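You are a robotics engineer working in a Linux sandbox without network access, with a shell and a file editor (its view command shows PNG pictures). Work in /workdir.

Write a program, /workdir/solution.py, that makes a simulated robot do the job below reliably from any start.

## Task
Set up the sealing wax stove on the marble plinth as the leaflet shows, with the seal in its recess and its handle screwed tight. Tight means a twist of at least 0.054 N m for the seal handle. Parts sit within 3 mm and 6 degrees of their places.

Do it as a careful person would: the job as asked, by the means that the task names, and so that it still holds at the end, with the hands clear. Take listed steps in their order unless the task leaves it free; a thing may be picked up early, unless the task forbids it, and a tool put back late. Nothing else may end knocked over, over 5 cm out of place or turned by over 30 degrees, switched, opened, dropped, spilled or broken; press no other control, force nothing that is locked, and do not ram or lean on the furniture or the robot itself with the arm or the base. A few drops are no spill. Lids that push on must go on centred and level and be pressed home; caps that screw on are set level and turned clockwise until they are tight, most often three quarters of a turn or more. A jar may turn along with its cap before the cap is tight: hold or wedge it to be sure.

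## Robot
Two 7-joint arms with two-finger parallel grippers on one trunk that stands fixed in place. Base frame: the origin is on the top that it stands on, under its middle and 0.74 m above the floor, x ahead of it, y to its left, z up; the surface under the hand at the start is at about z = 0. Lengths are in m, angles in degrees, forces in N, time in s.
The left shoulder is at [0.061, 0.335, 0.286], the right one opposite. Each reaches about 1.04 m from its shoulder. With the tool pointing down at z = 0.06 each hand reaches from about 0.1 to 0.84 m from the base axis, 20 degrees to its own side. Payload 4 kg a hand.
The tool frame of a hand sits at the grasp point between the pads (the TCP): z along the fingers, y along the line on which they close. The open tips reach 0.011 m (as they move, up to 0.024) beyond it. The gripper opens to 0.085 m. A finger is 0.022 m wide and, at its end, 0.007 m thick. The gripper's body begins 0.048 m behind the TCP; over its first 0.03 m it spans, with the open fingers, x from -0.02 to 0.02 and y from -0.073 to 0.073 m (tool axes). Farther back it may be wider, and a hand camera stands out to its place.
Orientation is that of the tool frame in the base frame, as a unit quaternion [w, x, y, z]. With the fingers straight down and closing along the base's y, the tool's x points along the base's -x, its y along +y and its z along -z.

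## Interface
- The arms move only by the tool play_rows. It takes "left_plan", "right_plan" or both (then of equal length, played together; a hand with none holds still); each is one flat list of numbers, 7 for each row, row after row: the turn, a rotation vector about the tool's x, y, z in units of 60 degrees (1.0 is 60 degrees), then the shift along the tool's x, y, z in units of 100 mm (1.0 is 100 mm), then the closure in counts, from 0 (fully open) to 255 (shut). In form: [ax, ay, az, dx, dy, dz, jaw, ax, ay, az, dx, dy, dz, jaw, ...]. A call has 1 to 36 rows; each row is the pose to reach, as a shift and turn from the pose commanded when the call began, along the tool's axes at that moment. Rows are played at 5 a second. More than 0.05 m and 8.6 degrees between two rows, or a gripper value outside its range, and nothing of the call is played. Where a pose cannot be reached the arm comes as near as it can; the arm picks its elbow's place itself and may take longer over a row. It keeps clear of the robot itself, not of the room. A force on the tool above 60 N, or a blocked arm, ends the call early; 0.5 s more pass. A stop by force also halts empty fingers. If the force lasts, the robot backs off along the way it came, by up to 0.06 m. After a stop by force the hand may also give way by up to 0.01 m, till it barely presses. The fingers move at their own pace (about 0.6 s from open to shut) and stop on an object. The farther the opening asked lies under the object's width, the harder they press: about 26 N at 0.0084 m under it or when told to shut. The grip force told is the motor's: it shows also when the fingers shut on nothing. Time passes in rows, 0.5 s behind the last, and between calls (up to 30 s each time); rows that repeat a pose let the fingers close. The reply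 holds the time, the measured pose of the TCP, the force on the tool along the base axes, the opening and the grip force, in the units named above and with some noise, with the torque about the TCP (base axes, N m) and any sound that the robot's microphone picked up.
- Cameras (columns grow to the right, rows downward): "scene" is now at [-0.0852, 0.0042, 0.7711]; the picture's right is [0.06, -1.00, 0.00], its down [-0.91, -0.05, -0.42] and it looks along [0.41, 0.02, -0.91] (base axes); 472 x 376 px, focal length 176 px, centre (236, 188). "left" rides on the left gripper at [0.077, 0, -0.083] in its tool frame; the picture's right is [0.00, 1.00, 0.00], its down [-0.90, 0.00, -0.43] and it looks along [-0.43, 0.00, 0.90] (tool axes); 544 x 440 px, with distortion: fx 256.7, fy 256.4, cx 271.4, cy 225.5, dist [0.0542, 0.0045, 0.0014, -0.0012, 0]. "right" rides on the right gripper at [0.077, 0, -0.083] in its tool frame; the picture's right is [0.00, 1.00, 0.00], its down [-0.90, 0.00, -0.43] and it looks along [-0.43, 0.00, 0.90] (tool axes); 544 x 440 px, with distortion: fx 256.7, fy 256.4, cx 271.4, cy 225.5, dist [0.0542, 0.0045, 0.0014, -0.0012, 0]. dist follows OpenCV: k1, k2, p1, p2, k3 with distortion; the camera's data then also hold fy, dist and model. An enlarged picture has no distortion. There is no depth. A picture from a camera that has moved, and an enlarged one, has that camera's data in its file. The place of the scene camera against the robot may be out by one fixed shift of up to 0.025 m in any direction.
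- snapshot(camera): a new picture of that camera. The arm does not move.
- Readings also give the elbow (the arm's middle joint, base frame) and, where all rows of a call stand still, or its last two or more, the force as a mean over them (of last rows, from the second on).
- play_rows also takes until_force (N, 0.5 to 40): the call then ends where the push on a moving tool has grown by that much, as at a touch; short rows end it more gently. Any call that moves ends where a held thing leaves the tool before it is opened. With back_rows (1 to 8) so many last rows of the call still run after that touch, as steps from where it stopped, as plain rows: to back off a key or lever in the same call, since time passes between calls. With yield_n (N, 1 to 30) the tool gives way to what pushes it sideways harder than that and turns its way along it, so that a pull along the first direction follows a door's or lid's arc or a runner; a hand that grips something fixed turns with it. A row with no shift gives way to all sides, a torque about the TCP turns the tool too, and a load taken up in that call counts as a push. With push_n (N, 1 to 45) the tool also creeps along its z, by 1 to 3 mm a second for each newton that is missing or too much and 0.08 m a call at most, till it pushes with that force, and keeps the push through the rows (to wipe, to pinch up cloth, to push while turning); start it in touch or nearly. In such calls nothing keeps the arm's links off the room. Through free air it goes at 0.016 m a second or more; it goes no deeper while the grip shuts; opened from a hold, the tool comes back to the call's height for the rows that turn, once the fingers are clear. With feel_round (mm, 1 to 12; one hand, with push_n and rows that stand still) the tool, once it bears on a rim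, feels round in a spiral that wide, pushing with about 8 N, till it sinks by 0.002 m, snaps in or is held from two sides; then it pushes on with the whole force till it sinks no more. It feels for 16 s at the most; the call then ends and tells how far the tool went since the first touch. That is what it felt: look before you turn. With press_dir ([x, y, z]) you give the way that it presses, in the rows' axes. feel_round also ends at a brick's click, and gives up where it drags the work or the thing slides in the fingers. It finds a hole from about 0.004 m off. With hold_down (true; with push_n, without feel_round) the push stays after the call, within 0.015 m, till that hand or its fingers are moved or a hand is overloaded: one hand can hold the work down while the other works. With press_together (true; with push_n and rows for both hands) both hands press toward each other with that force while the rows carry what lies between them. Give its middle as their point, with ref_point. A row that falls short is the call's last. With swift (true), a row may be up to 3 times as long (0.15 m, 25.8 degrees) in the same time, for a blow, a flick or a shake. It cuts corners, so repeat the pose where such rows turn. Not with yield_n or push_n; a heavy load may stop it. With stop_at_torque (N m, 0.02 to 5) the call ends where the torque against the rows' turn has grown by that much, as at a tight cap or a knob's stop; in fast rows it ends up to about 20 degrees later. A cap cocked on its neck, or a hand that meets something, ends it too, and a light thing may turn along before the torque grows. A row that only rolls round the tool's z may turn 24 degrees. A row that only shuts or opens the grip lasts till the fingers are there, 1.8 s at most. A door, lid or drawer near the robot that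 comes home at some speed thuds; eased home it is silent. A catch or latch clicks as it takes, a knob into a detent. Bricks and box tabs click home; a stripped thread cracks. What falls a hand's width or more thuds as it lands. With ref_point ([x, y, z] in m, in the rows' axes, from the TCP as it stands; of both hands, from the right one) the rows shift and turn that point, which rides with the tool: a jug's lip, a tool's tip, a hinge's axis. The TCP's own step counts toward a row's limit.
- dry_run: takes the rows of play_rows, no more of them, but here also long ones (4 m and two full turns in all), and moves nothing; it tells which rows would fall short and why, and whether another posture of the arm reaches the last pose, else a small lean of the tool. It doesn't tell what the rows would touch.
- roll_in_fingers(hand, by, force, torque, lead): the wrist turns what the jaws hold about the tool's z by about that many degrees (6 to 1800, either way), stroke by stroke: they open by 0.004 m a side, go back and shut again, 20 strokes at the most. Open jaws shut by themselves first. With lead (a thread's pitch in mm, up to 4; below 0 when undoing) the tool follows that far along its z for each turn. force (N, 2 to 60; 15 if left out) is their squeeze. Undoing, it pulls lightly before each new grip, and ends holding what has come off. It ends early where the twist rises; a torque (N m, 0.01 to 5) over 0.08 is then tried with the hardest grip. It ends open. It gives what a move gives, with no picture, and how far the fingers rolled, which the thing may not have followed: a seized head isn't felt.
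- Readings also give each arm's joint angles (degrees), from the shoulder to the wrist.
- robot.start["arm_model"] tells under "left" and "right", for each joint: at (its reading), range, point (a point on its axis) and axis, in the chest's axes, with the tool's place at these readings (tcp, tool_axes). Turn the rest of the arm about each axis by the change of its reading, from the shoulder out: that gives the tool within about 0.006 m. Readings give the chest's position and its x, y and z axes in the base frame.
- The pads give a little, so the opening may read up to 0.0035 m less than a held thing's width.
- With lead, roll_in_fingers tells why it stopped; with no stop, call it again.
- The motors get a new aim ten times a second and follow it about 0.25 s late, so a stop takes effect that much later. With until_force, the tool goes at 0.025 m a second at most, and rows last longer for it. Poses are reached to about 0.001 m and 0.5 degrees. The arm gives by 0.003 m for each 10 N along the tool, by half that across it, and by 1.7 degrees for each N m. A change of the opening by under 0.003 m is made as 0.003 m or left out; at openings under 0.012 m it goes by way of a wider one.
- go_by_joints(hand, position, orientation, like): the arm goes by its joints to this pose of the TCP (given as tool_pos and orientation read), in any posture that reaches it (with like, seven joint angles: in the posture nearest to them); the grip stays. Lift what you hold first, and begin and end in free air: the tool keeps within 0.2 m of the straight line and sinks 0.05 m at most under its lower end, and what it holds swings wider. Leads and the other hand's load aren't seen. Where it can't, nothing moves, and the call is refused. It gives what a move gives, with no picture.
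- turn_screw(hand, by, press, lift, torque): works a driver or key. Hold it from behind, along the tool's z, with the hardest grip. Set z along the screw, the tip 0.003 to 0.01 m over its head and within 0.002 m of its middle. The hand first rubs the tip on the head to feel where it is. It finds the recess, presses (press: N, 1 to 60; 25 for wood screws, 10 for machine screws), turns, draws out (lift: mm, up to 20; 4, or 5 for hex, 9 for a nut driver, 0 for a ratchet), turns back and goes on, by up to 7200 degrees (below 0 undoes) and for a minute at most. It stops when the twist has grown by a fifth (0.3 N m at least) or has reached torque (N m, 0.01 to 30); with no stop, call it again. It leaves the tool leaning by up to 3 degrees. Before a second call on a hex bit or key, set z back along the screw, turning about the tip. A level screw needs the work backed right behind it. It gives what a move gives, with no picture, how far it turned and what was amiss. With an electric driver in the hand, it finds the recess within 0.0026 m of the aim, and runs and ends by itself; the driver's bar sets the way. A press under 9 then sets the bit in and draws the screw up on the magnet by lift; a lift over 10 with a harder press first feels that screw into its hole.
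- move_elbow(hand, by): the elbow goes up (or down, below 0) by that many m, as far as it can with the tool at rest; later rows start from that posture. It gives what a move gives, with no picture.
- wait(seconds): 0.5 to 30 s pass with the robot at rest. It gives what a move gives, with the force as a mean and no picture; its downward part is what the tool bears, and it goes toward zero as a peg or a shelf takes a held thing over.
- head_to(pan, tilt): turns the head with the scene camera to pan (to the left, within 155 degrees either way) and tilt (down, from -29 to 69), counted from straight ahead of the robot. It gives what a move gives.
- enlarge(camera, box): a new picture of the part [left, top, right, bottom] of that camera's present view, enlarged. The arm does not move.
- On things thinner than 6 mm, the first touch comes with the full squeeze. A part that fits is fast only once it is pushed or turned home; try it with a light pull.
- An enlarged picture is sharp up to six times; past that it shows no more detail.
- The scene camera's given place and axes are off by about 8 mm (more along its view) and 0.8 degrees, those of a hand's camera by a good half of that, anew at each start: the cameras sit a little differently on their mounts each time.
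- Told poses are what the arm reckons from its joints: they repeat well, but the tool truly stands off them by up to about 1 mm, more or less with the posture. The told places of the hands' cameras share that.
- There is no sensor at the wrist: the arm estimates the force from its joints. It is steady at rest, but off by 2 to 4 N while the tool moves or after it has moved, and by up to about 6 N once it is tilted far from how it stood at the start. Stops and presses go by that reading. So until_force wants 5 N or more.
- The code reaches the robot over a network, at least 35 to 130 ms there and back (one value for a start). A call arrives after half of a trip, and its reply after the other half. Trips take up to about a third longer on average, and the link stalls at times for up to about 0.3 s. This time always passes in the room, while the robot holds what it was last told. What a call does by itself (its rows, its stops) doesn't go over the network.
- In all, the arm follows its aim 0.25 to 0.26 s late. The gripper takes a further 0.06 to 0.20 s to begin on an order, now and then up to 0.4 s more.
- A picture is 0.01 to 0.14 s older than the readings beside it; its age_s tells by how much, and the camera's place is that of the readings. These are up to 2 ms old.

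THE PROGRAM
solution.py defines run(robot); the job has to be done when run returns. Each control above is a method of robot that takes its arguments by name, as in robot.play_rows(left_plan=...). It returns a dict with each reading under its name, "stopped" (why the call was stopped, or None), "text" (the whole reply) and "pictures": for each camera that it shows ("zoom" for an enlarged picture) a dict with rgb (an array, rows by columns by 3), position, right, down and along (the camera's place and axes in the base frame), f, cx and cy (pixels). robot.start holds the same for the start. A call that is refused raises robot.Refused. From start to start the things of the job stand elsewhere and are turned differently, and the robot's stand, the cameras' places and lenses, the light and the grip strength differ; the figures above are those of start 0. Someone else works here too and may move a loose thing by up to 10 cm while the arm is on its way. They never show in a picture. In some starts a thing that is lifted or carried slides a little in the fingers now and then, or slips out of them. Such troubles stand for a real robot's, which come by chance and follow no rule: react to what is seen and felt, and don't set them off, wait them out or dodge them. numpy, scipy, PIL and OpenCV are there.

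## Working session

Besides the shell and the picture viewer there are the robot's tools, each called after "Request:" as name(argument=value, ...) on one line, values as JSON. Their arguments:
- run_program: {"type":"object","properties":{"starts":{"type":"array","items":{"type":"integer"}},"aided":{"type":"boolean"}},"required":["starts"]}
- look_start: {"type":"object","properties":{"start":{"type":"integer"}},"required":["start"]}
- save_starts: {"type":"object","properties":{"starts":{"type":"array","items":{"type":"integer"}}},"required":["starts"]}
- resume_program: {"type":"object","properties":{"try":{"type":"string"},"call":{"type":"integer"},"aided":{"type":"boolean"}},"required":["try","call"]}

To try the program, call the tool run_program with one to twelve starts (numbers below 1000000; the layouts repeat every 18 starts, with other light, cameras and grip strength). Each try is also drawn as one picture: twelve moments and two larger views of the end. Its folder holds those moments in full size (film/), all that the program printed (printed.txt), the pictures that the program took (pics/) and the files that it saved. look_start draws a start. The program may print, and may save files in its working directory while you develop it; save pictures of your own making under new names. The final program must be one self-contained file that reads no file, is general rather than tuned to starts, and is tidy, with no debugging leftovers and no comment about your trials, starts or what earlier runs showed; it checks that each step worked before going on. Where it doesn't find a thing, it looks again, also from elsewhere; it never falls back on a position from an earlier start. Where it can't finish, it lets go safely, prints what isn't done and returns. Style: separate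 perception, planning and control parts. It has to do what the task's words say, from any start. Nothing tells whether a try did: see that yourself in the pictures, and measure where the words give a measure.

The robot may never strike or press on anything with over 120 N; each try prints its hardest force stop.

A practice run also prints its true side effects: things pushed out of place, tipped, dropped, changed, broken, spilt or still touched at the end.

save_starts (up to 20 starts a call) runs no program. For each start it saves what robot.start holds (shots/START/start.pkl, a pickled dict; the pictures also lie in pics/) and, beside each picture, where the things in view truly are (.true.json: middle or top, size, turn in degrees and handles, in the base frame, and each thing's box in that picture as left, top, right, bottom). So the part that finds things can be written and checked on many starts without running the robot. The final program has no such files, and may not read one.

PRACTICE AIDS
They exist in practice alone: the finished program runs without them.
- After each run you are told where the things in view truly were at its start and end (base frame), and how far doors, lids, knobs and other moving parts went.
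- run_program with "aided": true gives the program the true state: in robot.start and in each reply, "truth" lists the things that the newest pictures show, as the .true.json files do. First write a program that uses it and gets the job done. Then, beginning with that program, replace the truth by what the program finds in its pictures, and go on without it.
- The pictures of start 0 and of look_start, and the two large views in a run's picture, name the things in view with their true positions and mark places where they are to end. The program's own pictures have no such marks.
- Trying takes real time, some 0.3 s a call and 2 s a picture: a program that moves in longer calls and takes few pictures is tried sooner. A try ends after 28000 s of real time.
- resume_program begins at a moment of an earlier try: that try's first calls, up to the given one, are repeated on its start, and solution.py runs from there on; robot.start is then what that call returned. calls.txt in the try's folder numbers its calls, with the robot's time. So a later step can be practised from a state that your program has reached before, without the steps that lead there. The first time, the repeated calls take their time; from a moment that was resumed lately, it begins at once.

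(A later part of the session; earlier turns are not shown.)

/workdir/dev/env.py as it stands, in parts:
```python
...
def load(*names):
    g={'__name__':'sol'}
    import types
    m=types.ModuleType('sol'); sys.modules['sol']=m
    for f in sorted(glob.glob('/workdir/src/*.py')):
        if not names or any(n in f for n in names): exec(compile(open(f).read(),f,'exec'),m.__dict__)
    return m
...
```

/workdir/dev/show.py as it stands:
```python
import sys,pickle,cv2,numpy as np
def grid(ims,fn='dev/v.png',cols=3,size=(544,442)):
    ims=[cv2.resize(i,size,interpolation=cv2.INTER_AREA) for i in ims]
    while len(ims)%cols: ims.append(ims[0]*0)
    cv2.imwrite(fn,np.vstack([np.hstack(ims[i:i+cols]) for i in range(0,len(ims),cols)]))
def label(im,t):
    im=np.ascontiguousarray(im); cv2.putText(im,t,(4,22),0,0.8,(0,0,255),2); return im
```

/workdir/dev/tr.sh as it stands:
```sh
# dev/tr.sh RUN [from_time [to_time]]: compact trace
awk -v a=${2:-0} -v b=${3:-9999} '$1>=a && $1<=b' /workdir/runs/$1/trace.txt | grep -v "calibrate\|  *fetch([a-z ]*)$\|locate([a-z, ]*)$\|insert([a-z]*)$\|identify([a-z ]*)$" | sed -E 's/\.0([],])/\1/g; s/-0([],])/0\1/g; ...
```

Request:
run_program(starts=[126,127,128,129,130,131,132,133,134,135,136,137])

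```text
start 126: the program ran to its end; ended at 582 s after 254 calls; force stops 0; side effects: none; picture: runs/022_start126/film.png
truly, at the start (base frame, m): marble plinth middle [0.335, 0.036, 0.026], turned 160.0 degrees; tea light middle [0.25, 0.219, 0.019], turned 139.0 degrees; brass pillar middle [0.26, 0.335, 0.046], turned -90.0 degrees; brass pillar middle [0.26, 0.275, 0.046], turned -90.0 degrees; brass pillar middle [0.33, 0.335, 0.046], turned -90.0 degrees; brass pillar middle [0.33, 0.275, 0.046], turned -90.0 degrees; stove plate middle [0.36, 0.195, 0.027], turned -90.0 degrees; melting spoon middle [0.356, -0.284, 0.024], turned -109.0 degrees; square seal head middle [0.188, -0.261, 0.014], turned 88.0 degrees; seal handle middle [0.147, -0.047, 0.013], turned -99.0 degrees; blue project board middle [0.34, 0.035, 0.012], turned -90.0 degrees; wax stove leaflet middle [0.612, -0.037, 0.133], turned -89.0 degrees; towel middle [0.315, 0.658, 0.008], its own corners [[0.434, 0.808, 0.003], [0.252, 0.822, 0.001], [0.238, 0.507, 0.001], [0.367, 0.502, 0.001]], 44% lying open
truly, at the end (base frame, m): marble plinth middle [0.335, 0.036, 0.026], turned 160.0 degrees; tea light middle [0.369, 0.025, 0.043], turned 100.0 degrees; brass pillar middle [0.38, -0.003, 0.059], turned -81.0 degrees; brass pillar middle [0.395, 0.036, 0.059], turned -102.0 degrees; brass pillar middle [0.355, 0.051, 0.059], turned -80.0 degrees; brass pillar middle [0.341, 0.011, 0.059], turned -110.0 degrees; stove plate middle [0.368, 0.024, 0.087], turned -111.0 degrees; melting spoon middle [0.401, 0.012, 0.094], turned 160.0 degrees; square seal head middle [0.286, 0.054, 0.043], turned 69.0 degrees; seal handle middle [0.286, 0.054, 0.085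], turned 93.0 degrees; towel middle [0.315, 0.658, 0.008], its own corners [[0.434, 0.808, 0.003], [0.252, 0.822, 0.001], [0.238, 0.507, 0.001], [0.367, 0.502, 0.001]], 44% lying open
The stove is set up and the seal's handle is tight.

start 127: the program ran to its end; ended at 583 s after 252 calls; force stops 0; side effects: none; picture: runs/022_start127/film.png
truly, at the start (base frame, m): marble plinth middle [0.355, -0.088, 0.026], turned -19.0 degrees; tea light middle [0.208, 0.042, 0.019], turned 45.0 degrees; brass pillar middle [0.33, 0.235, 0.046], turned -90.0 degrees; brass pillar middle [0.33, 0.175, 0.046], turned -90.0 degrees; stove plate middle [0.36, 0.095, 0.027], turned -90.0 degrees; melting spoon middle [0.394, -0.325, 0.024], turned -32.0 degrees; square seal head middle [0.205, -0.23, 0.025], turned -61.0 degrees; seal handle middle [0.236, -0.321, 0.024], turned 142.0 degrees; wax stove leaflet middle [0.605, -0.098, 0.133], turned -90.0 degrees; blue project board middle [0.34, -0.065, 0.012], turned -90.0 degrees
truly, at the end (base frame, m): marble plinth middle [0.355, -0.088, 0.026], turned -19.0 degrees; tea light middle [0.323, -0.076, 0.043], turned 14.0 degrees; brass pillar middle [0.308, -0.05, 0.059], turned -78.0 degrees; brass pillar middle [0.295, -0.09, 0.059], turned -85.0 degrees; brass pillar middle [0.336, -0.103, 0.059], turned -94.0 degrees; brass pillar middle [0.349, -0.063, 0.059], turned -124.0 degrees; stove plate middle [0.322, -0.077, 0.087], turned -109.0 degrees; melting spoon middle [0.288, -0.065, 0.094], turned -19.0 degrees; square seal head middle [0.405, -0.105, 0.043], turned -18.0 degrees; seal handle middle [0.405, -0.105, 0.085], turned -41.0 degrees; towel middle [0.315, 0.558,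 0.008], its own corners [[0.434, 0.708, 0.003], [0.252, 0.722, 0.001], [0.238, 0.407, 0.001], [0.368, 0.401, 0.001]], 44% lying open
The stove is set up and the seal's handle is tight.

start 128: the program ran to its end; ended at 580 s after 262 calls; force stops 0; side effects: none; picture: runs/022_start128/film.png
truly, at the start (base frame, m): marble plinth middle [0.332, -0.134, 0.026], turned -166.0 degrees; tea light middle [0.154, 0.175, 0.019], turned -91.0 degrees; brass pillar middle [0.28, 0.175, 0.046], turned -90.0 degrees; stove plate middle [0.31, 0.095, 0.027], turned -90.0 degrees; melting spoon middle [0.343, -0.28, 0.019], turned -34.0 degrees; square seal head middle [0.163, -0.112, 0.025], turned 31.0 degrees; seal handle middle [0.22, -0.371, 0.024], turned -122.0 degrees; wax stove leaflet middle [0.561, -0.142, 0.133], turned -89.0 degrees; blue project board middle [0.29, -0.065, 0.012], turned -90.0 degrees; towel middle [0.265, 0.558, 0.008], its own corners [[0.384, 0.708, 0.003], [0.202, 0.722, 0.001], [0.188, 0.407, 0.001], [0.318, 0.401, 0.001]], 44% lying open
truly, at the end (base frame, m): marble plinth middle [0.332, -0.134, 0.026], turned -166.0 degrees; tea light middle [0.366, -0.125, 0.043], turned 168.0 degrees; brass pillar middle [0.391, -0.141, 0.059], turned -106.0 degrees; brass pillar middle [0.381, -0.1, 0.059], turned -151.0 degrees; brass pillar middle [0.34, -0.11, 0.059], turned -91.0 degrees; brass pillar middle [0.351, -0.151, 0.059], turned -151.0 degrees; stove plate middle [0.366, -0.126, 0.087], turned -166.0 degrees; melting spoon middle [0.4, -0.117, 0.094], turned -166.0 degrees; square seal head middle [0.282, -0.147, 0.043], turned 104.0 degrees; seal handle middle [0.282, -0.147, 0.085], turned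 -22.0 degrees; towel middle [0.265, 0.558, 0.008], its own corners [[0.384, 0.708, 0.003], [0.202, 0.722, 0.001], [0.188, 0.407, 0.001], [0.318, 0.401, 0.001]], 44% lying open
The stove is set up and the seal's handle is tight.

start 129: the program ran to its end; ended at 635 s after 283 calls; force stops 0; side effects: none; picture: runs/022_start129/film.png
truly, at the start (base frame, m): marble plinth middle [0.321, -0.135, 0.026], turned 166.0 degrees; tea light middle [0.436, -0.03, 0.019], turned 86.0 degrees; brass pillar middle [0.26, 0.235, 0.046], turned -90.0 degrees; brass pillar middle [0.26, 0.175, 0.046], turned -90.0 degrees; brass pillar middle [0.33, 0.235, 0.046], turned -90.0 degrees; brass pillar middle [0.33, 0.175, 0.046], turned -90.0 degrees; stove plate middle [0.36, 0.095, 0.027], turned -90.0 degrees; melting spoon middle [0.302, -0.312, 0.019], turned 102.0 degrees; square seal head middle [0.164, -0.116, 0.014], turned 19.0 degrees; seal handle middle [0.153, -0.31, 0.013], turned -124.0 degrees; wax stove leaflet middle [0.613, -0.042, 0.133], turned -90.0 degrees; blue project board middle [0.34, -0.065, 0.012], turned -90.0 degrees; towel middle [0.315, 0.558, 0.008], its own corners [[0.434, 0.708, 0.003], [0.252, 0.722, 0.001], [0.238, 0.407, 0.001], [0.367, 0.402, 0.001]], 44% lying open
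truly, at the end (base frame, m): marble plinth middle [0.321, -0.135, 0.026], turned 166.0 degrees; tea light middle [0.355, -0.143, 0.043], turned 62.0 degrees; brass pillar middle [0.37, -0.169, 0.059], turned 166.0 degrees; brass pillar middle [0.381, -0.128, 0.059], turned -164.0 degrees; brass pillar middle [0.339, -0.118, 0.059], turned -164.0 degrees; brass pillar middle [0.33, -0.159, 0.059], turned -74.0 degrees; stove plate middle [0.355, -0.144, 0.087], turned -104.0 degrees; melting spoon middle [0.388, -0.152, 0.094], turned 166.0 degrees; square seal head middle [0.271, -0.122, 0.043], turned 76.0 degrees; seal handle middle [0.271, -0.122, 0.085], turned 23.0 degrees; towel middle [0.315, 0.558, 0.008], its own corners [[0.434, 0.708, 0.003], [0.252, 0.722, 0.001], [0.238, 0.407, 0.001], [0.367, 0.402, 0.001]], 44% lying open
pillar: it has slid in the fingers
The stove is set up and the seal's handle is tight.

start 130: the program ran to its end; ended at 416 s after 227 calls; force stops 0; side effects: none; picture: runs/022_start130/film.png
truly, at the start (base frame, m): marble plinth middle [0.3, -0.065, 0.026], turned -90.0 degrees; tea light middle [0.421, -0.048, 0.019], turned -111.0 degrees; brass pillar middle [0.26, 0.235, 0.046], turned -90.0 degrees; brass pillar middle [0.26, 0.175, 0.046], turned -90.0 degrees; brass pillar middle [0.33, 0.235, 0.046], turned -90.0 degrees; brass pillar middle [0.33, 0.175, 0.046], turned -90.0 degrees; stove plate middle [0.36, 0.095, 0.027], turned -90.0 degrees; melting spoon middle [0.295, -0.39, 0.019], turned -90.0 degrees; square seal head middle [0.266, -0.188, 0.025], turned 110.0 degrees; seal handle middle [0.221, -0.358, 0.024], turned -86.0 degrees; blue project board middle [0.34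, -0.065, 0.012], turned -90.0 degrees; wax stove leaflet middle [0.604, -0.148, 0.133], turned -92.0 degrees
truly, at the end (base frame, m): marble plinth middle [0.3, -0.065, 0.026], turned -90.0 degrees; tea light middle [0.3, -0.03, 0.043], turned -105.0 degrees; brass pillar middle [0.279, -0.051, 0.059], turned -90.0 degrees; brass pillar middle [0.321, -0.051, 0.059], turned -90.0 degrees; stove plate middle [0.3, -0.03, 0.087], turned -90.0 degrees; melting spoon middle [0.3, 0.005, 0.094], turned -90.0 degrees; square seal head middle [0.3, -0.117, 0.043], turned 90.0 degrees; seal handle middle [0.496, -0.115, 0.013], turned -4.0 degrees; towel middle [0.315, 0.558, 0.008], its own corners [[0.434, 0.708, 0.003], [0.252, 0.722, 0.001], [0.238, 0.407, 0.001], [0.368, 0.401, 0.001]], 44% lying open
seal handle: it has slipped out of the fingers
seal handle: no hand can get at the seal handle
seal handle: no hand can get at the seal handle
Stopped: no hand can get at the seal handle
Not done: seating the seal handle; tightening the seal handle.

start 131: the program ran to its end; ended at 736 s after 350 calls; force stops 0; side effects: none; picture: runs/022_start131/film.png
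truly, at the start (base frame, m): marble plinth middle [0.341, -0.147, 0.026], turned -179.0 degrees; tea light middle [0.31, -0.038, 0.019], turned -23.0 degrees; brass pillar middle [0.26, 0.235, 0.046], turned -90.0 degrees; brass pillar middle [0.26, 0.175, 0.046], turned -90.0 degrees; brass pillar middle [0.33, 0.235, 0.046], turned -90.0 degrees; brass pillar middle [0.33, 0.175, 0.046], turned -90.0 degrees; stove plate middle [0.36, 0.095, 0.027], turned -90.0 degrees; melting spoon middle [0.417, -0.323, 0.024], turned -43.0 degrees; square seal head middle [0.171, -0.287, 0.014], turned 138.0 degrees; seal handle middle [0.131, -0.166, 0.013], turned -116.0 degrees; wax stove leaflet middle [0.6, -0.046, 0.133], turned -88.0 degrees; blue project board middle [0.34, -0.065, 0.012], turned -90.0 degrees
truly, at the end (base frame, m): marble plinth middle [0.341, -0.147, 0.026], turned -179.0 degrees; tea light middle [0.376, -0.146, 0.043], turned -41.0 degrees; brass pillar middle [0.398, -0.166, 0.059], turned -14.0 degrees; brass pillar middle [0.397, -0.125, 0.059], turned -39.0 degrees; brass pillar middle [0.354, -0.126, 0.059], turned -89.0 degrees; brass pillar middle [0.356, -0.167, 0.059], turned -89.0 degrees; stove plate middle [0.376, -0.147, 0.087], turned -89.0 degrees; melting spoon middle [0.412, -0.146, 0.094], turned -179.0 degrees; square seal head middle [0.289, -0.148, 0.043], turned 91.0 degrees; seal handle middle [0.289, -0.148, 0.085], turned -171.0 degrees; towel middle [0.315, 0.558, 0.008], its own corners [[0.434, 0.708, 0.003], [0.252, 0.722, 0.001], [0.238, 0.407, 0.001], [0.367, 0.402, 0.001]], 44% lying open
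pillar: it has slid in the fingers
pillar: it has turned in the fingers
plate: it has slipped out of the fingers
spoon: it has slipped out of the fingers
The stove is set up and the seal's handle is tight.

start 132: the program ran to its end; ended at 562 s after 259 calls; force stops 0; side effects: none; picture: runs/022_start132/film.png
truly, at the start (base frame, m): marble plinth middle [0.375, -0.087, 0.026], turned 1.0 degrees; tea light middle [0.426, 0.01, 0.019], turned 31.0 degrees; brass pillar middle [0.33, 0.235, 0.046], turned -90.0 degrees; brass pillar middle [0.33, 0.175, 0.046], turned -90.0 degrees; stove plate middle [0.36, 0.095, 0.027], turned -90.0 degrees; melting spoon middle [0.319, -0.385, 0.019], turned 99.0 degrees; square seal head middle [0.188, -0.07, 0.019], turned 111.0 degrees; seal handle middle [0.159, -0.144, 0.013], turned -135.0 degrees; wax stove leaflet middle [0.609, -0.052, 0.133], turned -91.0 degrees; blue project board middle [0.34, -0.065, 0.012], turned -90.0 degrees
truly, at the end (base frame, m): marble plinth middle [0.375, -0.087, 0.026], turned 1.0 degrees; tea light middle [0.34, -0.087, 0.043], turned 4.0 degrees; brass pillar middle [0.319, -0.067, 0.059], turned -164.0 degrees; brass pillar middle [0.319, -0.109, 0.059], turned -164.0 degrees; brass pillar middle [0.361, -0.108, 0.059], turned -74.0 degrees; brass pillar middle [0.361, -0.066, 0.059], turned -74.0 degrees; stove plate middle [0.34, -0.087, 0.087], turned -89.0 degrees; melting spoon middle [0.305, -0.087, 0.094], turned 1.0 degrees; square seal head middle [0.427, -0.086, 0.043], turned 92.0 degrees; seal handle middle [0.427, -0.086, 0.085], turned 2.0 degrees; towel middle [0.315, 0.558, 0.008], its own corners [[0.434, 0.708, 0.003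], [0.252, 0.722, 0.001], [0.238, 0.407, 0.001], [0.367, 0.402, 0.001]], 44% lying open
seal head: it is no longer where it was
The stove is set up and the seal's handle is tight.

start 133: the program ran to its end; ended at 610 s after 274 calls; force stops 0; side effects: none; picture: runs/022_start133/film.png
truly, at the start (base frame, m): marble plinth middle [0.3, -0.143, 0.026], turned -114.0 degrees; tea light middle [0.215, 0.086, 0.019], turned -174.0 degrees; brass pillar middle [0.327, 0.228, 0.046], turned -90.0 degrees; brass pillar middle [0.327, 0.168, 0.046], turned -90.0 degrees; stove plate middle [0.358, 0.088, 0.027], turned -90.0 degrees; melting spoon middle [0.399, -0.342, 0.027], turned -93.0 degrees; square seal head middle [0.189, -0.29, 0.02], turned 124.0 degrees; seal handle middle [0.252, -0.377, 0.024], turned 33.0 degrees; wax stove leaflet middle [0.604, -0.092, 0.133], turned -92.0 degrees; blue project board middle [0.339, -0.072, 0.012], turned -90.0 degrees
truly, at the end (base frame, m): marble plinth middle [0.3, -0.143, 0.026], turned -114.0 degrees; tea light middle [0.315, -0.11, 0.043], turned 125.0 degrees; brass pillar middle [0.342, -0.101, 0.059], turned -75.0 degrees; brass pillar middle [0.304, -0.083, 0.059], turned -90.0 degrees; brass pillar middle [0.286, -0.122, 0.059], turned -129.0 degrees; brass pillar middle [0.325, -0.139, 0.059], turned -114.0 degrees; stove plate middle [0.315, -0.111, 0.087], turned -114.0 degrees; melting spoon middle [0.329, -0.079, 0.094], turned -115.0 degrees; square seal head middle [0.279, -0.191, 0.043], turned 66.0 degrees; seal handle middle [0.279, -0.191, 0.085], turned -45.0 degrees; towel middle [0.315, 0.558, 0.008], its own corners [[0.434, 0.708, 0.003], [0.252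, 0.722, 0.001], [0.238, 0.407, 0.001], [0.367, 0.402, 0.001]], 44% lying open
The stove is set up and the seal's handle is tight.

start 134: the program ran to its end; ended at 581 s after 269 calls; force stops 0; side effects: none; picture: runs/022_start134/film.png
truly, at the start (base frame, m): marble plinth middle [0.354, -0.061, 0.026], turned 38.0 degrees; tea light middle [0.406, 0.207, 0.019], turned -168.0 degrees; brass pillar middle [0.26, 0.235, 0.046], turned -90.0 degrees; brass pillar middle [0.33, 0.175, 0.046], turned -90.0 degrees; stove plate middle [0.36, 0.095, 0.027], turned -90.0 degrees; melting spoon middle [0.316, -0.354, 0.019], turned -63.0 degrees; square seal head middle [0.176, -0.194, 0.014], turned 111.0 degrees; seal handle middle [0.244, -0.346, 0.024], turned 69.0 degrees; wax stove leaflet middle [0.595, -0.065, 0.133], turned -90.0 degrees; blue project board middle [0.34, -0.065, 0.012], turned -90.0 degrees; towel middle [0.315, 0.558, 0.008], its own corners [[0.434, 0.708, 0.003], [0.252, 0.722, 0.001], [0.238, 0.407, 0.001], [0.368, 0.401, 0.001]], 44% lying open
truly, at the end (base frame, m): marble plinth middle [0.354, -0.061, 0.026], turned 38.0 degrees; tea light middle [0.327, -0.083, 0.043], turned 118.0 degrees; brass pillar middle [0.297, -0.079, 0.059], turned -97.0 degrees; brass pillar middle [0.323, -0.112, 0.059], turned -82.0 degrees; brass pillar middle [0.356, -0.086, 0.059], turned -82.0 degrees; brass pillar middle [0.331, -0.053, 0.059], turned -82.0 degrees; stove plate middle [0.327, -0.083, 0.087], turned -142.0 degrees; melting spoon middle [0.299, -0.104, 0.094], turned 38.0 degrees; square seal head middle [0.395, -0.029, 0.043], turned 128.0 degrees; seal handle middle [0.395, -0.029, 0.085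], turned 29.0 degrees; towel middle [0.315, 0.558, 0.008], its own corners [[0.434, 0.708, 0.003], [0.252, 0.722, 0.001], [0.238, 0.407, 0.001], [0.368, 0.401, 0.001]], 44% lying open
The stove is set up and the seal's handle is tight.

start 135: the program ran to its end; ended at 608 s after 279 calls; force stops 0; side effects: none; picture: runs/022_start135/film.png
truly, at the start (base frame, m): marble plinth middle [0.29, -0.156, 0.026], turned 69.0 degrees; tea light middle [0.161, 0.082, 0.019], turned -43.0 degrees; brass pillar middle [0.21, 0.235, 0.046], turned -90.0 degrees; brass pillar middle [0.21, 0.175, 0.046], turned -90.0 degrees; brass pillar middle [0.28, 0.235, 0.046], turned -90.0 degrees; brass pillar middle [0.28, 0.175, 0.046], turned -90.0 degrees; stove plate middle [0.31, 0.095, 0.027], turned -90.0 degrees; melting spoon middle [0.339, -0.345, 0.025], turned -5.0 degrees; square seal head middle [0.151, -0.092, 0.025], turned 145.0 degrees; seal handle middle [0.196, -0.288, 0.024], turned -12.0 degrees; wax stove leaflet middle [0.55, -0.071, 0.133], turned -91.0 degrees; blue project board middle [0.29, -0.065, 0.012], turned -90.0 degrees
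truly, at the end (base frame, m): marble plinth middle [0.29, -0.156, 0.026], turned 69.0 degrees; tea light middle [0.278, -0.188, 0.043], turned -38.0 degrees; brass pillar middle [0.25, -0.201, 0.059], turned -66.0 degrees; brass pillar middle [0.289, -0.215, 0.059], turned -107.0 degrees; brass pillar middle [0.305, -0.177, 0.059], turned -67.0 degrees; brass pillar middle [0.266, -0.162, 0.059], turned -67.0 degrees; stove plate middle [0.277, -0.189, 0.087], turned -111.0 degrees; melting spoon middle [0.264, -0.221, 0.094], turned 68.0 degrees; seal handle middle [0.309, -0.108, 0.085], turned 87.0 degrees; towel middle [0.265, 0.558, 0.008], its own corners [[0.384, 0.708, 0.003], [0.202, 0.722, 0.001], [0.188, 0.407, 0.001], [0.318, 0.401, 0.001]], 44% lying open
The stove is set up and the seal's handle is tight.

start 136: the program ran to its end; ended at 697 s after 332 calls; force stops 0; side effects: none; picture: runs/022_start136/film.png
truly, at the start (base frame, m): marble plinth middle [0.358, -0.15, 0.026], turned -20.0 degrees; tea light middle [0.4, 0.153, 0.019], turned 120.0 degrees; brass pillar middle [0.253, 0.182, 0.046], turned -90.0 degrees; brass pillar middle [0.253, 0.122, 0.046], turned -90.0 degrees; brass pillar middle [0.323, 0.182, 0.046], turned -90.0 degrees; brass pillar middle [0.323, 0.122, 0.046], turned -90.0 degrees; stove plate middle [0.353, 0.042, 0.027], turned -90.0 degrees; melting spoon middle [0.393, -0.391, 0.024], turned -72.0 degrees; square seal head middle [0.238, -0.32, 0.025], turned -143.0 degrees; seal handle middle [0.168, -0.347, 0.017], turned 85.0 degrees; wax stove leaflet middle [0.614, -0.15, 0.133], turned -90.0 degrees; blue project board middle [0.332, -0.118, 0.012], turned -90.0 degrees
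truly, at the end (base frame, m): marble plinth middle [0.358, -0.15, 0.026], turned -20.0 degrees; tea light middle [0.326, -0.138, 0.043], turned 109.0 degrees; brass pillar middle [0.312, -0.112, 0.059], turned -127.0 degrees; brass pillar middle [0.299, -0.151, 0.059], turned -65.0 degrees; brass pillar middle [0.337, -0.166, 0.059], turned -155.0 degrees; brass pillar middle [0.352, -0.126, 0.059], turned -110.0 degrees; stove plate middle [0.325, -0.138, 0.087], turned -110.0 degrees; melting spoon middle [0.293, -0.127, 0.094], turned -20.0 degrees; square seal head middle [0.407, -0.168, 0.043], turned -108.0 degrees; seal handle middle [0.407, -0.168, 0.085], turned -25.0 degrees; towel middle [0.315, 0.508, 0.008], its own corners [[0.434, 0.658, 0.003], [0.252, 0.672, 0.001], [0.238, 0.357, 0.001], [0.367, 0.352, 0.001]], 44% lying open
pillar: it has slipped out of the fingers
spoon: it has slipped out of the fingers
The stove is set up and the seal's handle is tight.

start 137: the program ran to its end; ended at 833 s after 384 calls; force stops 0; side effects: none; picture: runs/022_start137/film.png
truly, at the start (base frame, m): marble plinth middle [0.3, 0.035, 0.026], turned -90.0 degrees; tea light middle [0.399, 0.095, 0.019], turned -96.0 degrees; brass pillar middle [0.26, 0.335, 0.046], turned -90.0 degrees; brass pillar middle [0.26, 0.275, 0.046], turned -90.0 degrees; brass pillar middle [0.33, 0.335, 0.046], turned -90.0 degrees; brass pillar middle [0.33, 0.275, 0.046], turned -90.0 degrees; stove plate middle [0.36, 0.195, 0.027], turned -90.0 degrees; melting spoon middle [0.447, -0.26, 0.019], turned 75.0 degrees; square seal head middle [0.162, -0.114, 0.011], turned -86.0 degrees; seal handle middle [0.274, -0.185, 0.024], turned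 -79.0 degrees; blue project board middle [0.34, 0.035, 0.012], turned -90.0 degrees; wax stove leaflet middle [0.597, 0.073, 0.133], turned -89.0 degrees; towel middle [0.315, 0.658, 0.008], its own corners [[0.434, 0.808, 0.003], [0.252, 0.822, 0.001], [0.238, 0.507, 0.001], [0.368, 0.501, 0.001]], 44% lying open
truly, at the end (base frame, m): marble plinth middle [0.3, 0.035, 0.026], turned -90.0 degrees; tea light middle [0.3, 0.071, 0.043], turned -94.0 degrees; brass pillar middle [0.321, 0.091, 0.059], turned -75.0 degrees; brass pillar middle [0.279, 0.091, 0.059], turned -76.0 degrees; brass pillar middle [0.279, 0.049, 0.059], turned -90.0 degrees; brass pillar middle [0.321, 0.049, 0.059], turned -89.0 degrees; stove plate middle [0.3, 0.07, 0.087], turned -90.0 degrees; melting spoon middle [0.3, 0.106, 0.094], turned -92.0 degrees; square seal head middle [0.3, -0.017, 0.043], turned 0.0 degrees; seal handle middle [0.3, -0.017, 0.085], turned 62.0 degrees; towel middle [0.315, 0.658, 0.008], its own corners [[0.434, 0.808, 0.003], [0.252, 0.822, 0.001], [0.238, 0.507, 0.001], [0.368, 0.501, 0.001]], 44% lying open
spoon: it has slipped out of the fingers
spoon: it has slipped out of the fingers
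seal head: it has slipped out of the fingers
seal handle: it has slipped out of the fingers
seal handle: it has slipped out of the fingers
The stove is set up and the seal's handle is tight.
```

View /workdir/runs/022_start130/film.png

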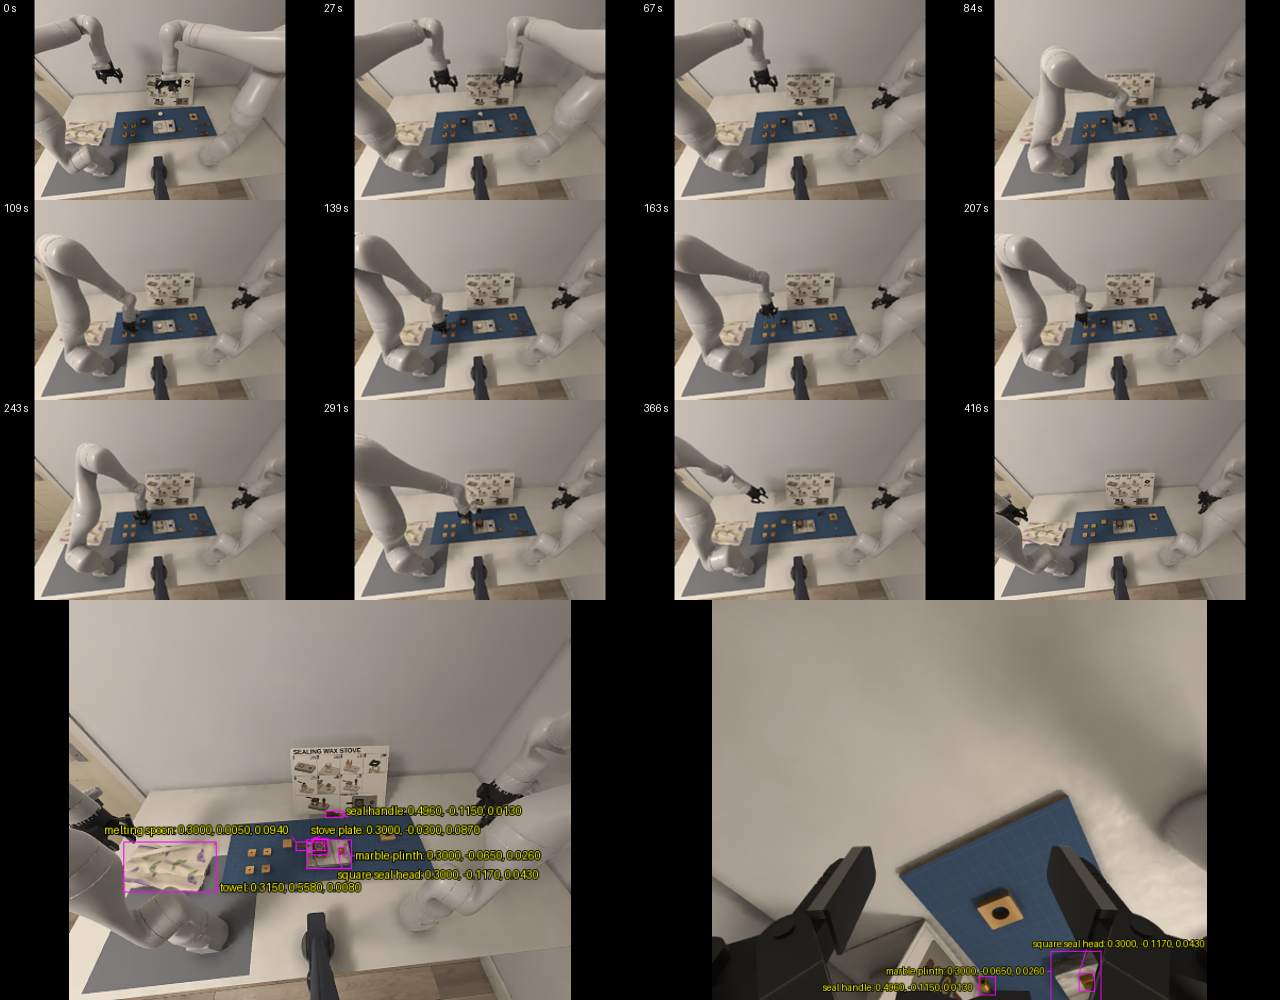

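```bash
cd /workdir; W=170 bash dev/tr.sh 022_start130 330
```

```text
 335.6 c186 p54 travel(left) ok [237,-297,102] lean33 j[61,45,-4,90,-47,28,56]
 336.8 c188 p55 accept(handle) ok s[0.68] d[5.1,0.9,0] r[1.2,0.1,-2]
 341.9 c189 p55 creep() ok left[0.3,0.1,0.1]
 343.4 c191 p56 sight_load(left) s[0.65,0.65] d[0.3,0.1,0] r[-0.2,0,-0.5] gap28.3
 344.7 c192 p56 set_down(left)
 353.9 c195 p56 travel(left) ok [405,-187,87] lean54 j[34,52,-1,98,-86,48,-38]
 354.9 c197 p57 sight_load(left) s[0.41,0.69] d[0.1,-0.7,-1.9] r[0.2,-0.3,0] gap28.3
 358.7 c198 p57 creep() ok left[0,-0.6,8.5]
 362.0 c202 p58 accept(handle) ok s[0.79] d[-0.3,0.2,-0.3] r[0.2,-0.1,0]
 368.4 c204 p58 travel(left) ok [300,580,220] lean0 j[-44,11,3,112,-1,58,17]
 373.6 c206 p58 travel(right) ok [400,-205,153] lean0 j[19,19,-1,115,1,46,101]
 374.6 c208 p59 accept(handle) ok s[0.8,0.55] d[-0.2,0.5,-0.2] r[-0.1,0.1,-55.9]
 379.4 c209 p59 creep() ok left[-1,0.5,-0.2]
 380.6 c211 p60 sight_load(right) s[0.51,0.51] d[-0.6,-0.1,0] r[0.4,-0.3,0] gap28.3
 384.2 c213 p60 STOP go_by_joints stopped (right hand): the held thing left the tool; the commanded pose is now the measured one
 384.2 c213 p60 POSTURE off [-6,2,-1,-1,1,-2,3]
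 385.9 c214 p60 travel(right) TROUBLE it has slipped out of the fingers
 385.9 c214 p60 search(handle)
 392.9 c215 p60 POSTURE off [5,0,5,0,0,0,0]
 392.9 c215 p60 travel(right) ok [368,-136,303] lean12 j[44,2,6,107,8,62,-41]
 394.5 c218 p62 accept(handle) ok s[0.69] [492.7,-115.5,13.2]
 394.5 c218 p62 fetch(handle) TROUBLE no hand can get at the handle
 394.5 c218 p62 search(handle)
 400.6 c219 p62 travel(right) ok [530,-115,303] lean12 j[28,22,1,82,6,66,-29]
 401.7 c222 p64 accept(handle) ok s[0.61] [496,-115,12.9]
 401.7 c222 p64 fetch(handle) TROUBLE no hand can get at the handle
 401.7 c222 p64 search(handle)
 406.6 c223 p64 travel(right) ok [533,-115,303] lean12 j[28,22,1,81,6,67,-29]
 407.6 c226 p66 accept(handle) ok s[0.63] [495.8,-115.3,12.9]
 407.6 c226 p66 fetch(handle) TROUBLE no hand can get at the handle
 407.6 c226 p66 withdraw()
 416.1 c227 p66 travel(right) ok [300,-580,220] lean0 j[-45,11,2,112,0,57,-73]
 416.1 c227 p66 END cpu 124
```

```bash
cd /workdir/dev; cat sh2.py; cat at.py; python sh2.py 022_130:60,61,62,64
```

```text
"""python sh2.py RUN:pic,pic RUN:pic ..."""
import sys,glob,cv2
from show import *
ims=[]
for a in sys.argv[1:]:
    run,ks=a.split(':'); run=run.replace('_','_start'); fs=sorted(glob.glob(f'/workdir/runs/{run}/pics/*_zoom.png'))
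    ims+=[label(cv2.imread(fs[int(k)-1]),f"{a.split(':')[0]}:{k}") for k in ks.split(',')]
grid(ims,'/workdir/dev/v.png',cols=4 if len(ims)>6 else 3,size=(400,325) if len(ims)>6 else (544,442))
"""state(run, call): the run's own program replayed up to that call; gives (module, builder). Cached states hold plain data."""
import replay,pickle,os,sys
from env import *
from rec import shots
SH={v.name:v for v in vars(S).values() if isinstance(v,Shape)}
def state(run,call):
    f=f'/tmp/state_{run}_{call}.pkl'
    if not os.path.exists(f):
        keep=sys.modules['sol']; m=replay.module(run); B=[]; init=m.Builder.__init__
        m.Builder.__init__=lambda s,r:(init(s,r),B.append(s))[0]
        replay.play(m,run,call); b=B[0]; sys.modules['sol']=keep
        T=b.scene.things+[t for t in [b.plinth,*b.steps] if t not in b.scene.things]
        pickle.dump(dict(board=b.scene.board.pose,leaflet=(b.scene.leaflet.shape.solids[0].half,b.scene.leaflet.shape.solids[0].frame,b.scene.leaflet.pose),things=[(t.shape.name,t.pose,t in b.scene.things,t in b.seated) for t in T],
            arms={a.side:dict(q=a.joints,mount=a.camera.mount,blue=a.camera.blue,load=T.index(a.load) if a.load else None,grip=a.grip and tuple(a.grip)) for a in b.arms}),open(f,'wb'))
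    d=pickle.load(open(f,'rb')); sc=Scene(); sc.board=Thing(BOARD,d['board']); h,fr,lp=d['leaflet']; sc.leaflet=Thing(Shape('leaflet',[Block(WHITE,h*2/MM,fr)]),lp)
    T=[Thing(SH[n],p) for n,p,k,s in d['things']]; sc.things=[t for t,r in zip(T,d['things']) if r[2]]
    P=shots(run)
    class L:
        def __getitem__(s,k): p=P[k]; a=d['arms'][p['side']]; return View(p['pic'],Camera(a['mount'],a['blue']),p['tool'],p['gap'])
    return sc,T,d['arms'],L(),P
```

View /workdir/dev/v.png

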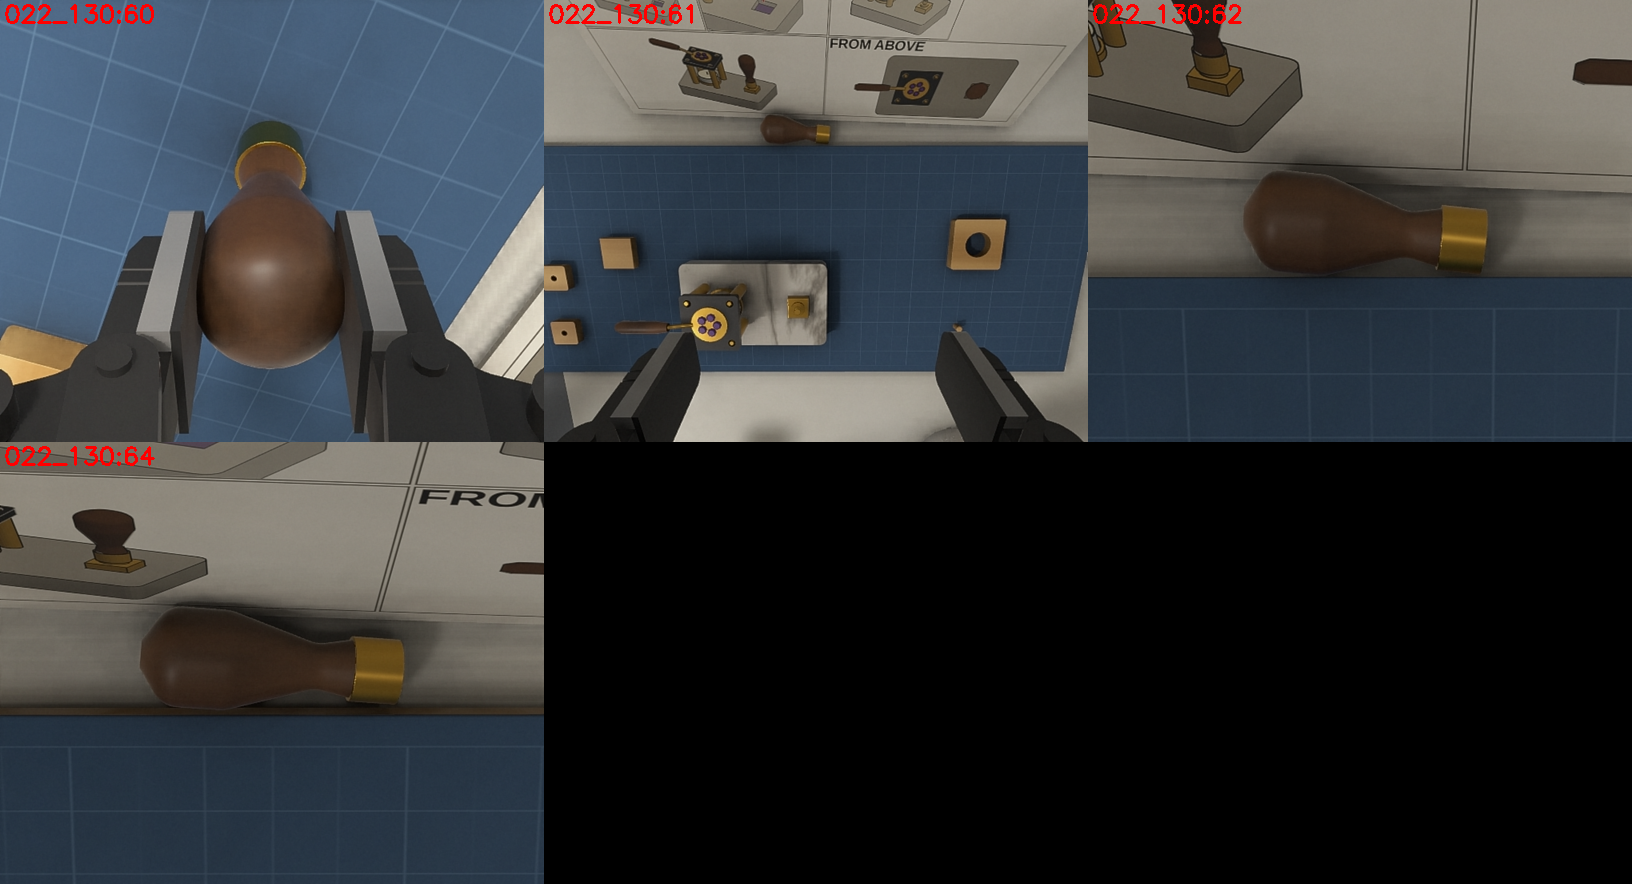

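```bash
cd /workdir/dev; cat t8.py; cat env.py; ls; grep -h "leaflet middle" -o -r ../runs/*/*.txt 2>/dev/null | head -2; ls ../runs/022_start130; ls ../shots | head -30
```

```text
from env import *
SH={v.name:v for v in vars(S).values() if isinstance(v,Shape)}
START,_=pickle.load(open('/workdir/runs/015_start31/log.pkl','rb'))
CH={s:Chain(START['arm_model'][s],START['chest position']) for s in SHOULDERS}
LY={int(r.split('start')[1]):pickle.load(open(r+'/log.pkl','rb'))['truth']['wax stove leaflet']['centre'][1]/MM for r in glob.glob('/workdir/runs/012_start*')}
def load_scene(s):
    b,th=pickle.load(open(f'/workdir/dev/scene{s}.pkl','rb')); sc=Scene(); sc.board=Thing(BOARD,b); sc.leaflet=Thing(Shape('leaflet',[Block(WHITE,(40,436,300),at(20,0,150))]),shift(b[:3,3])@LEAFLET_FACE@at(0,LY[s]-b[1,3]/MM,0)); [sc.record(Thing(SH[n],p),p,[]) for n,p in th]; return sc
def seats(P):
    return [(TEA_LIGHT,P@at(RING_X,0,24))]+[(PILLAR,P@at(RING_X+x,y,15)) for x,y in CORNERS]+[(PLATE,P@at(RING_X,0,72)),(SPOON,P@at(RING_X,0,80)),(HEAD,P@at(RECESS_X,0,18)),(HANDLE,P@at(RECESS_X,0,41))]
HOPS=[]
def iq(q): return None if q is None else str(np.round(q).astype(int).tolist()).replace(' ','')
def go(sc,Q,side,T,gap,th=None,grip=None,then=()):
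    o='left' if side=='right' else 'right'; ch=CH[side]
    things=obstacles(sc,th)+[Thing(hand(40),CH[o].stance(Q[o]).tool)]+list(CH[o].links(Q[o]))
    load=carry(inverse(grip.pose),th.shape.skin[::3]) if th else None
    t0=time.time(); R=Router(ch,things,gap,load); way=next(filter(None,(R.route(Q[side],e,0) for e in end_postures(ch,side,Q[side],T,then))),None); cpu=time.time()-t0
    if way is None: return 'NOWAY',0
    HOPS.append((len(way),th is not None,cpu)); t=sum(0.7+abs(b-a).max()/19.5 for a,b in zip([Q[side]]+way,way))
    TT=R.tools(np.vstack([np.linspace(a,b,2+int(abs(b-a).max()/2)) for a,b in zip([Q[side]]+way,way)])); Q[side]=way[-1]
    b=np.array([carry(t,load)[:,2].min() for t in TT])/MM if th else None
    return f"{len(way)}h{t:.0f}s g{R.gaps(TT).min()/MM:.0f}"+(f" b{b.mean():.0f}/{b.max():.0f}" if th else '')+(f' cpu{cpu:.1f}' if cpu>1 else ''),t
if __name__=='__main__':
  for s in [int(a) for a in sys.argv[1:]]:
    sc=load_scene(s); P=[t for t in sc.things if t.shape is PLINTH][0].pose; done=[]; total=0; sides=''
    Q={side:CH[side].solve(T:=vantage(TABLE_HALVES[side],0.43,lean=7),easiest(side,T).joints) for side in SHOULDERS}
    print(s)
    for shape,seat in seats(P):
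        th=[t for t in sc.things if t.shape is shape and t not in done][0]; done.append(th)
        for k in range(4):
            t0=time.time(); tr=next(transfers(sc,th,seat_goals(shape,seat),Q),None); kind='seat'
            if tr is None: tr=next(transfers(sc,th,staging_goals(sc,th),Q),None); kind='stage'
            if tr is None: print('   ',shape.name,'NO PLAN',time.time()-t0); break
            pick,put=th.pose@tr.grip.pose,tr.goal@tr.grip.pose; t1=time.time(); side=tr.side; o='left' if side=='right' else 'right'; sides+=side[0]
            O=obstacles(sc,th); c=[crowding(O,T,tr.grip.width) for T in (pick,put)]; R=[]
            pk=parking(o,Q[o])
            if apart(CH[o].stance(Q[o]).tool,pk)[0]>0.03: R.append(go(sc,Q,o,pk,40))
            R.append(go(sc,Q,side,pick@STAND_OFF,tr.grip.width+9,then=[pick]))
            q1=CH[side].solve(pick,Q[side]); Q[side]=CH[side].solve(raised(pick,HANDLING[shape].depth*MM+HOVER),Q[side])
            R.append(go(sc,Q,side,raised(put,HOVER+HANDLING[shape].depth*MM*(kind=='seat')),tr.grip.width,th,tr.grip,then=[put]))
            q2=CH[side].solve(put,Q[side]); Q[side]=CH[side].solve(put@STAND_OFF,Q[side]); total+=sum(r[1] for r in R)
            odd=kind!='seat' or max(c)>0.9 or max(easiest(side,T).cost for T in (pick,put))>0.9 or any('NOWAY' in r[0] or r[1]>11 for r in R) or t1-t0>4
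            if odd or len(sys.argv)<3: print(f"   {shape.name[-6:]:6} {kind} t{angle_between(th.pose[:3,2],Z):.0f}>{angle_between(tr.goal[:3,2],Z):.0f} {side[0]} w{tr.grip.width} l{lean_of(pick):.0f} l{lean_of(put):.0f} c{np.array(c).round(1)} {[r[0] for r in R]} {t1-t0:.1f}s")
            th.pose=tr.goal
            if kind=='seat': break
            ax,ti=aligning(th.pose[:3,2],Z)
            if ti<40: th.pose=turn_about(th.middle,ax,ti)@th.pose; th.pose=raised(th.pose,BOARD_TOP-th.bottom)
    print('   total',round(total),sides,'hops',sum(h[0] for h in HOPS if h[1]),sum(h[0] for h in HOPS if not h[1]),'cpu',round(sum(h[2] for h in HOPS))); HOPS.clear()
import sys,pickle,cv2,numpy as np,glob,time
sys.path.insert(0,'/workdir/dev')
from show import *
def load(*names):
    g={'__name__':'sol'}
    import types
    m=types.ModuleType('sol'); sys.modules['sol']=m
    for f in sorted(glob.glob('/workdir/src/*.py')):
        if not names or any(n in f for n in names): exec(compile(open(f).read(),f,'exec'),m.__dict__)
    return m
S=load()
globals().update({k:v for k,v in S.__dict__.items() if not k.startswith('__')})
def toolpose(st,side):
    q=st[side+'_orientation']; T=shift(st[side+'_tool_pos']); T[:3,:3]=Rotation.from_quat([*q[1:],q[0]]).as_matrix(); return T
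def toldcam(p):
    T=shift(p['position']); T[:3,:3]=np.array([p['right'],p['down'],p['along']]).T; return T
def draw(view,items,zoom=1,others=()):
    im=np.clip(view.rgb[...,::-1],0,255).astype(np.uint8); im=cv2.resize(im,None,fx=zoom,fy=zoom,interpolation=cv2.INTER_CUBIC)
    for shape,pose in items:
        e=view.edges(shape,pose,others)
        for u,o in zip(e.pixels,e.outline): cv2.circle(im,tuple(np.round(((u+0.5)*zoom-0.5)*16).astype(int).tolist()),18,(0,255,0) if o else (0,0,255),-1,cv2.LINE_AA,4)
    return im
np.set_printoptions(precision=2,suppress=True,linewidth=200)
STARTS=[0,1,2,3,5,6,7,10,11,12,13,14]
def data(s): return pickle.load(open(f'/workdir/runs/012_start{s}/log.pkl','rb'))

def setup(s):
    d=data(s); V={}
    for side in ('left','right'):
        E=[e for e in d['log'] if e['side']==side]
        cam=calibrate([E[1]['pic']],board_blue(E[0]['pic']['rgb']),E[1]['st'][side+'_finger_gap'])
        for e in E: V.setdefault(e['name'],[]).append(View(e['pic'],cam,toolpose(e['st'],side),e['st'][side+'_finger_gap']))
    return d,V
a.py
at.py
build.py
c1.py
cal11.npy
calls.py
d1.py
d2.py
d3.py
d4.py
d5.py
e1.py
e2.py
e3.py
e4.py
e5.py
e6.py
e7.py
e8.py
e9.py
ed.py
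env.py
exp10.py
exp12.py
exp8.py
g1.png
g2.png
hooks.py
kin0.py
lib0.py
m1.py
m2.py
m3.py
m4.py
m5.py
m6.py
near.py
par.sh
rec.py
replay.py
scene0.pkl
scene1.pkl
scene10.pkl
scene11.pkl
scene12.pkl
scene13.pkl
scene14.pkl
scene2.pkl
scene3.pkl
scene5.pkl
scene6.pkl
scene7.pkl
sh2.py
sheet.py
show.py
t1.py
t2.py
t3.py
t4.py
t5.py
t6.py
t7.py
t8.py
t9.py
tr.sh
u1.py
u2.py
u3.py
u4.py
u5.py
u6.py
u7.py
v.png
v0.png
v1.png
v2.png
w1.py
w2.py
w3.py
w4.py
w5.py
w6.py
x1.py
x2.py
x3.py
x4.py
x5.py
x6.py
x7.py
x8.py
x9.py
y1.py
y2.py
y3.py
y4.py
y5.py
y6.py
y7.py
y8.py
z1.py
z2.py
calls.txt
film
film.png
log.pkl
pics
printed.txt
solution.py
trace.txt
0
1
10
11
12
13
14
15
16
17
2
22
3
4
40
5
58
6
7
8
9
```

```bash
cd /workdir/dev; cat y1.py | head -30; cat y8.py; cat rec.py; grep -l "mast\|NO PLAN" *.py; cat ../shots/4/pics/*scene*.true.json | python -c "
import json,sys
d=json.load(sys.stdin)
for t in (d if isinstance(d,list) else d.get('things',d)):
    if 'leaf' in str(t) or 'board' in str(t): print(t)"
```

```text
"""in-hand sightings: compare firm, loose and multi-start fits"""
from env import *
from rec import shots
SH={v.name:v for v in vars(S).values() if isinstance(v,Shape)}
D=pickle.load(open('/tmp/pads.pkl','rb'))
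def cases(run):
    P=shots(run); cams={d['side']:calibrate(d['pads'],d['blue'],d['gap']) for d in D if d['run']==run}
    for r in pickle.load(open(f'/tmp/loads_{run}.pkl','rb')):
        p=P[r['pic']]; cam=Camera(r['mount'],r['blue'])
        yield r,View(p['pic'],cam,p['tool'],p['gap']),SH[r['shape']],[Thing(SH[n],q) for n,q in r['others']]
if __name__=='__main__':
  for run in sys.argv[1:]:
    out=[]
    for r,v,shape,others in cases(run):
        tool=r['tool']; axes=turn(Z,heading(tool[:3,1])-90)[:3,:3]; prior=r['prior']
        firm=fit(shape,prior,[v],(2,.5,.3,.5,.5,.5) if r['resting'] else (.2,)*6,0,others,axes)
        loose=fit(shape,prior,[v],(1.5,.5,5,2,12,2),8*MM,others,axes)
        t=time.time(); multi=[]
        for tilt,drop in product((0,-12,12,-24,24),(0,6,12)):
            g=raised(turn_about(tool[:3,3]+tool[:3,2]*0.012,tool[:3,1],tilt)@prior,-drop*MM)
            multi.append(fit(shape,g,[v],(2,.5,5,2,8,2),4*MM,others,axes))
        out.append(dict(r,firm=tuple(firm),loose=tuple(loose),multi=[tuple(m) for m in multi],cpu=time.time()-t))
    pickle.dump(out,open(f'/tmp/y1_{run}.pkl','wb'))
"""survey with the present sources on recorded pictures"""
import replay,sys,re
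for run in sys.argv[1:]:
    m=replay.module(None); m.Builder.install=lambda *a:(_ for _ in ()).throw(replay.Done('surveyed')); m.Builder.withdraw=lambda s:None
    m.Arms.travel=lambda s,arm,*a,**k: [arm.move_joints(arm.joints+0) if 0 else arm.act('go_by_joints',hand=arm.side,like=arm.joints) for _ in iter(lambda: arm.robot._r.log[arm.robot._r.k][0]=='go_by_joints' and arm.robot._r.log[arm.robot._r.k][1]['hand']==arm.side,False)] or True
    replay.play(m,run)
    old=[l for l in open(f'../runs/{run}/trace.txt').read().split('install')[0].splitlines() if 'accept' in l]; new=[l for l in m._TRACE if 'accept' in l]
    f=lambda L:[(re.search(r'accept\((.*?)\) (\w+) s\[(.*?)\] (\[.*?\])',l).groups()) for l in L]
    o,n=f(old),f(new); out=[]
    for a,b in zip(o,n):
        d=m.length(m.np.subtract(eval(a[3]),eval(b[3])))
        if a[:2]!=b[:2] or d>2 or a[0]=='plinth': out.append(f'{b[0]} {b[1]} {a[2]}->{b[2]} d{d:.1f}')
    print(run,len(o),len(n),out,m._TRACE[-1])
"""views recorded in a try of the hooked program, with truth"""
from env import *
NAMES={PLINTH:'marble plinth',PLATE:'stove plate',TEA_LIGHT:'tea light',SPOON:'melting spoon',HANDLE:'seal handle',HEAD:'square seal head',PILLAR:'brass pillar'}
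def shots(run):
    start,log=pickle.load(open(f'/workdir/runs/{run}/log.pkl','rb')); fs=sorted(glob.glob(f'/workdir/runs/{run}/pics/*_zoom.png')); out=[None]; st=dict(start)
    for n,kw,r in log:
        if isinstance(r,str): continue
        st.update(r)
        if n=='enlarge':
            side=kw['camera']; out.append(dict(side=side,box=kw['box'],pic=dict(r['pictures']['zoom'],rgb=cv2.imread(fs[len(out)-1])[...,::-1].copy()),tool=toolpose(st,side),gap=st[side+'_finger_gap'],truth=st.get('truth',[]),t=st['time_s']))
    return out
def views(run):
    P=shots(run); cams={}
    for side in ('left','right'):
        E=[p for p in P[1:7] if p['side']==side]; cams[side]=calibrate([E[0]['pic'],E[2]['pic']],board_blue(E[1]['pic']['rgb']),E[0]['gap'])
    class L:
        def __getitem__(s,k): p=P[k]; return View(p['pic'],cams[p['side']],p['tool'],p['gap'])
    return P,L()
def wide(run):
    if run.startswith('012'):
        d,V=setup(int(run.split('start')[1])); return V['wide'],{n:t for n,t in d['truth'].items()}
    P,V=views(run); return [V[3],V[5]],{t['name']:t for p in P[1:20] for t in p['truth']}
t8.py
{'name': 'wax stove leaflet', 'centre': [0.604, -0.148, 0.133], 'size': [0.42, 0.193, 0.265], 'yaw': -92.0, 'tilt': 0, 'foot_top_z': [0.0, 0.265], 'box': [180, 79, 285, 160]}
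{'name': 'blue project board', 'centre': [0.34, -0.065, 0.012], 'size': [0.8, 0.28, 0.024], 'yaw': -90.0, 'tilt': 0, 'foot_top_z': [0.0, 0.024], 'box': [129, 149, 326, 236]}
```

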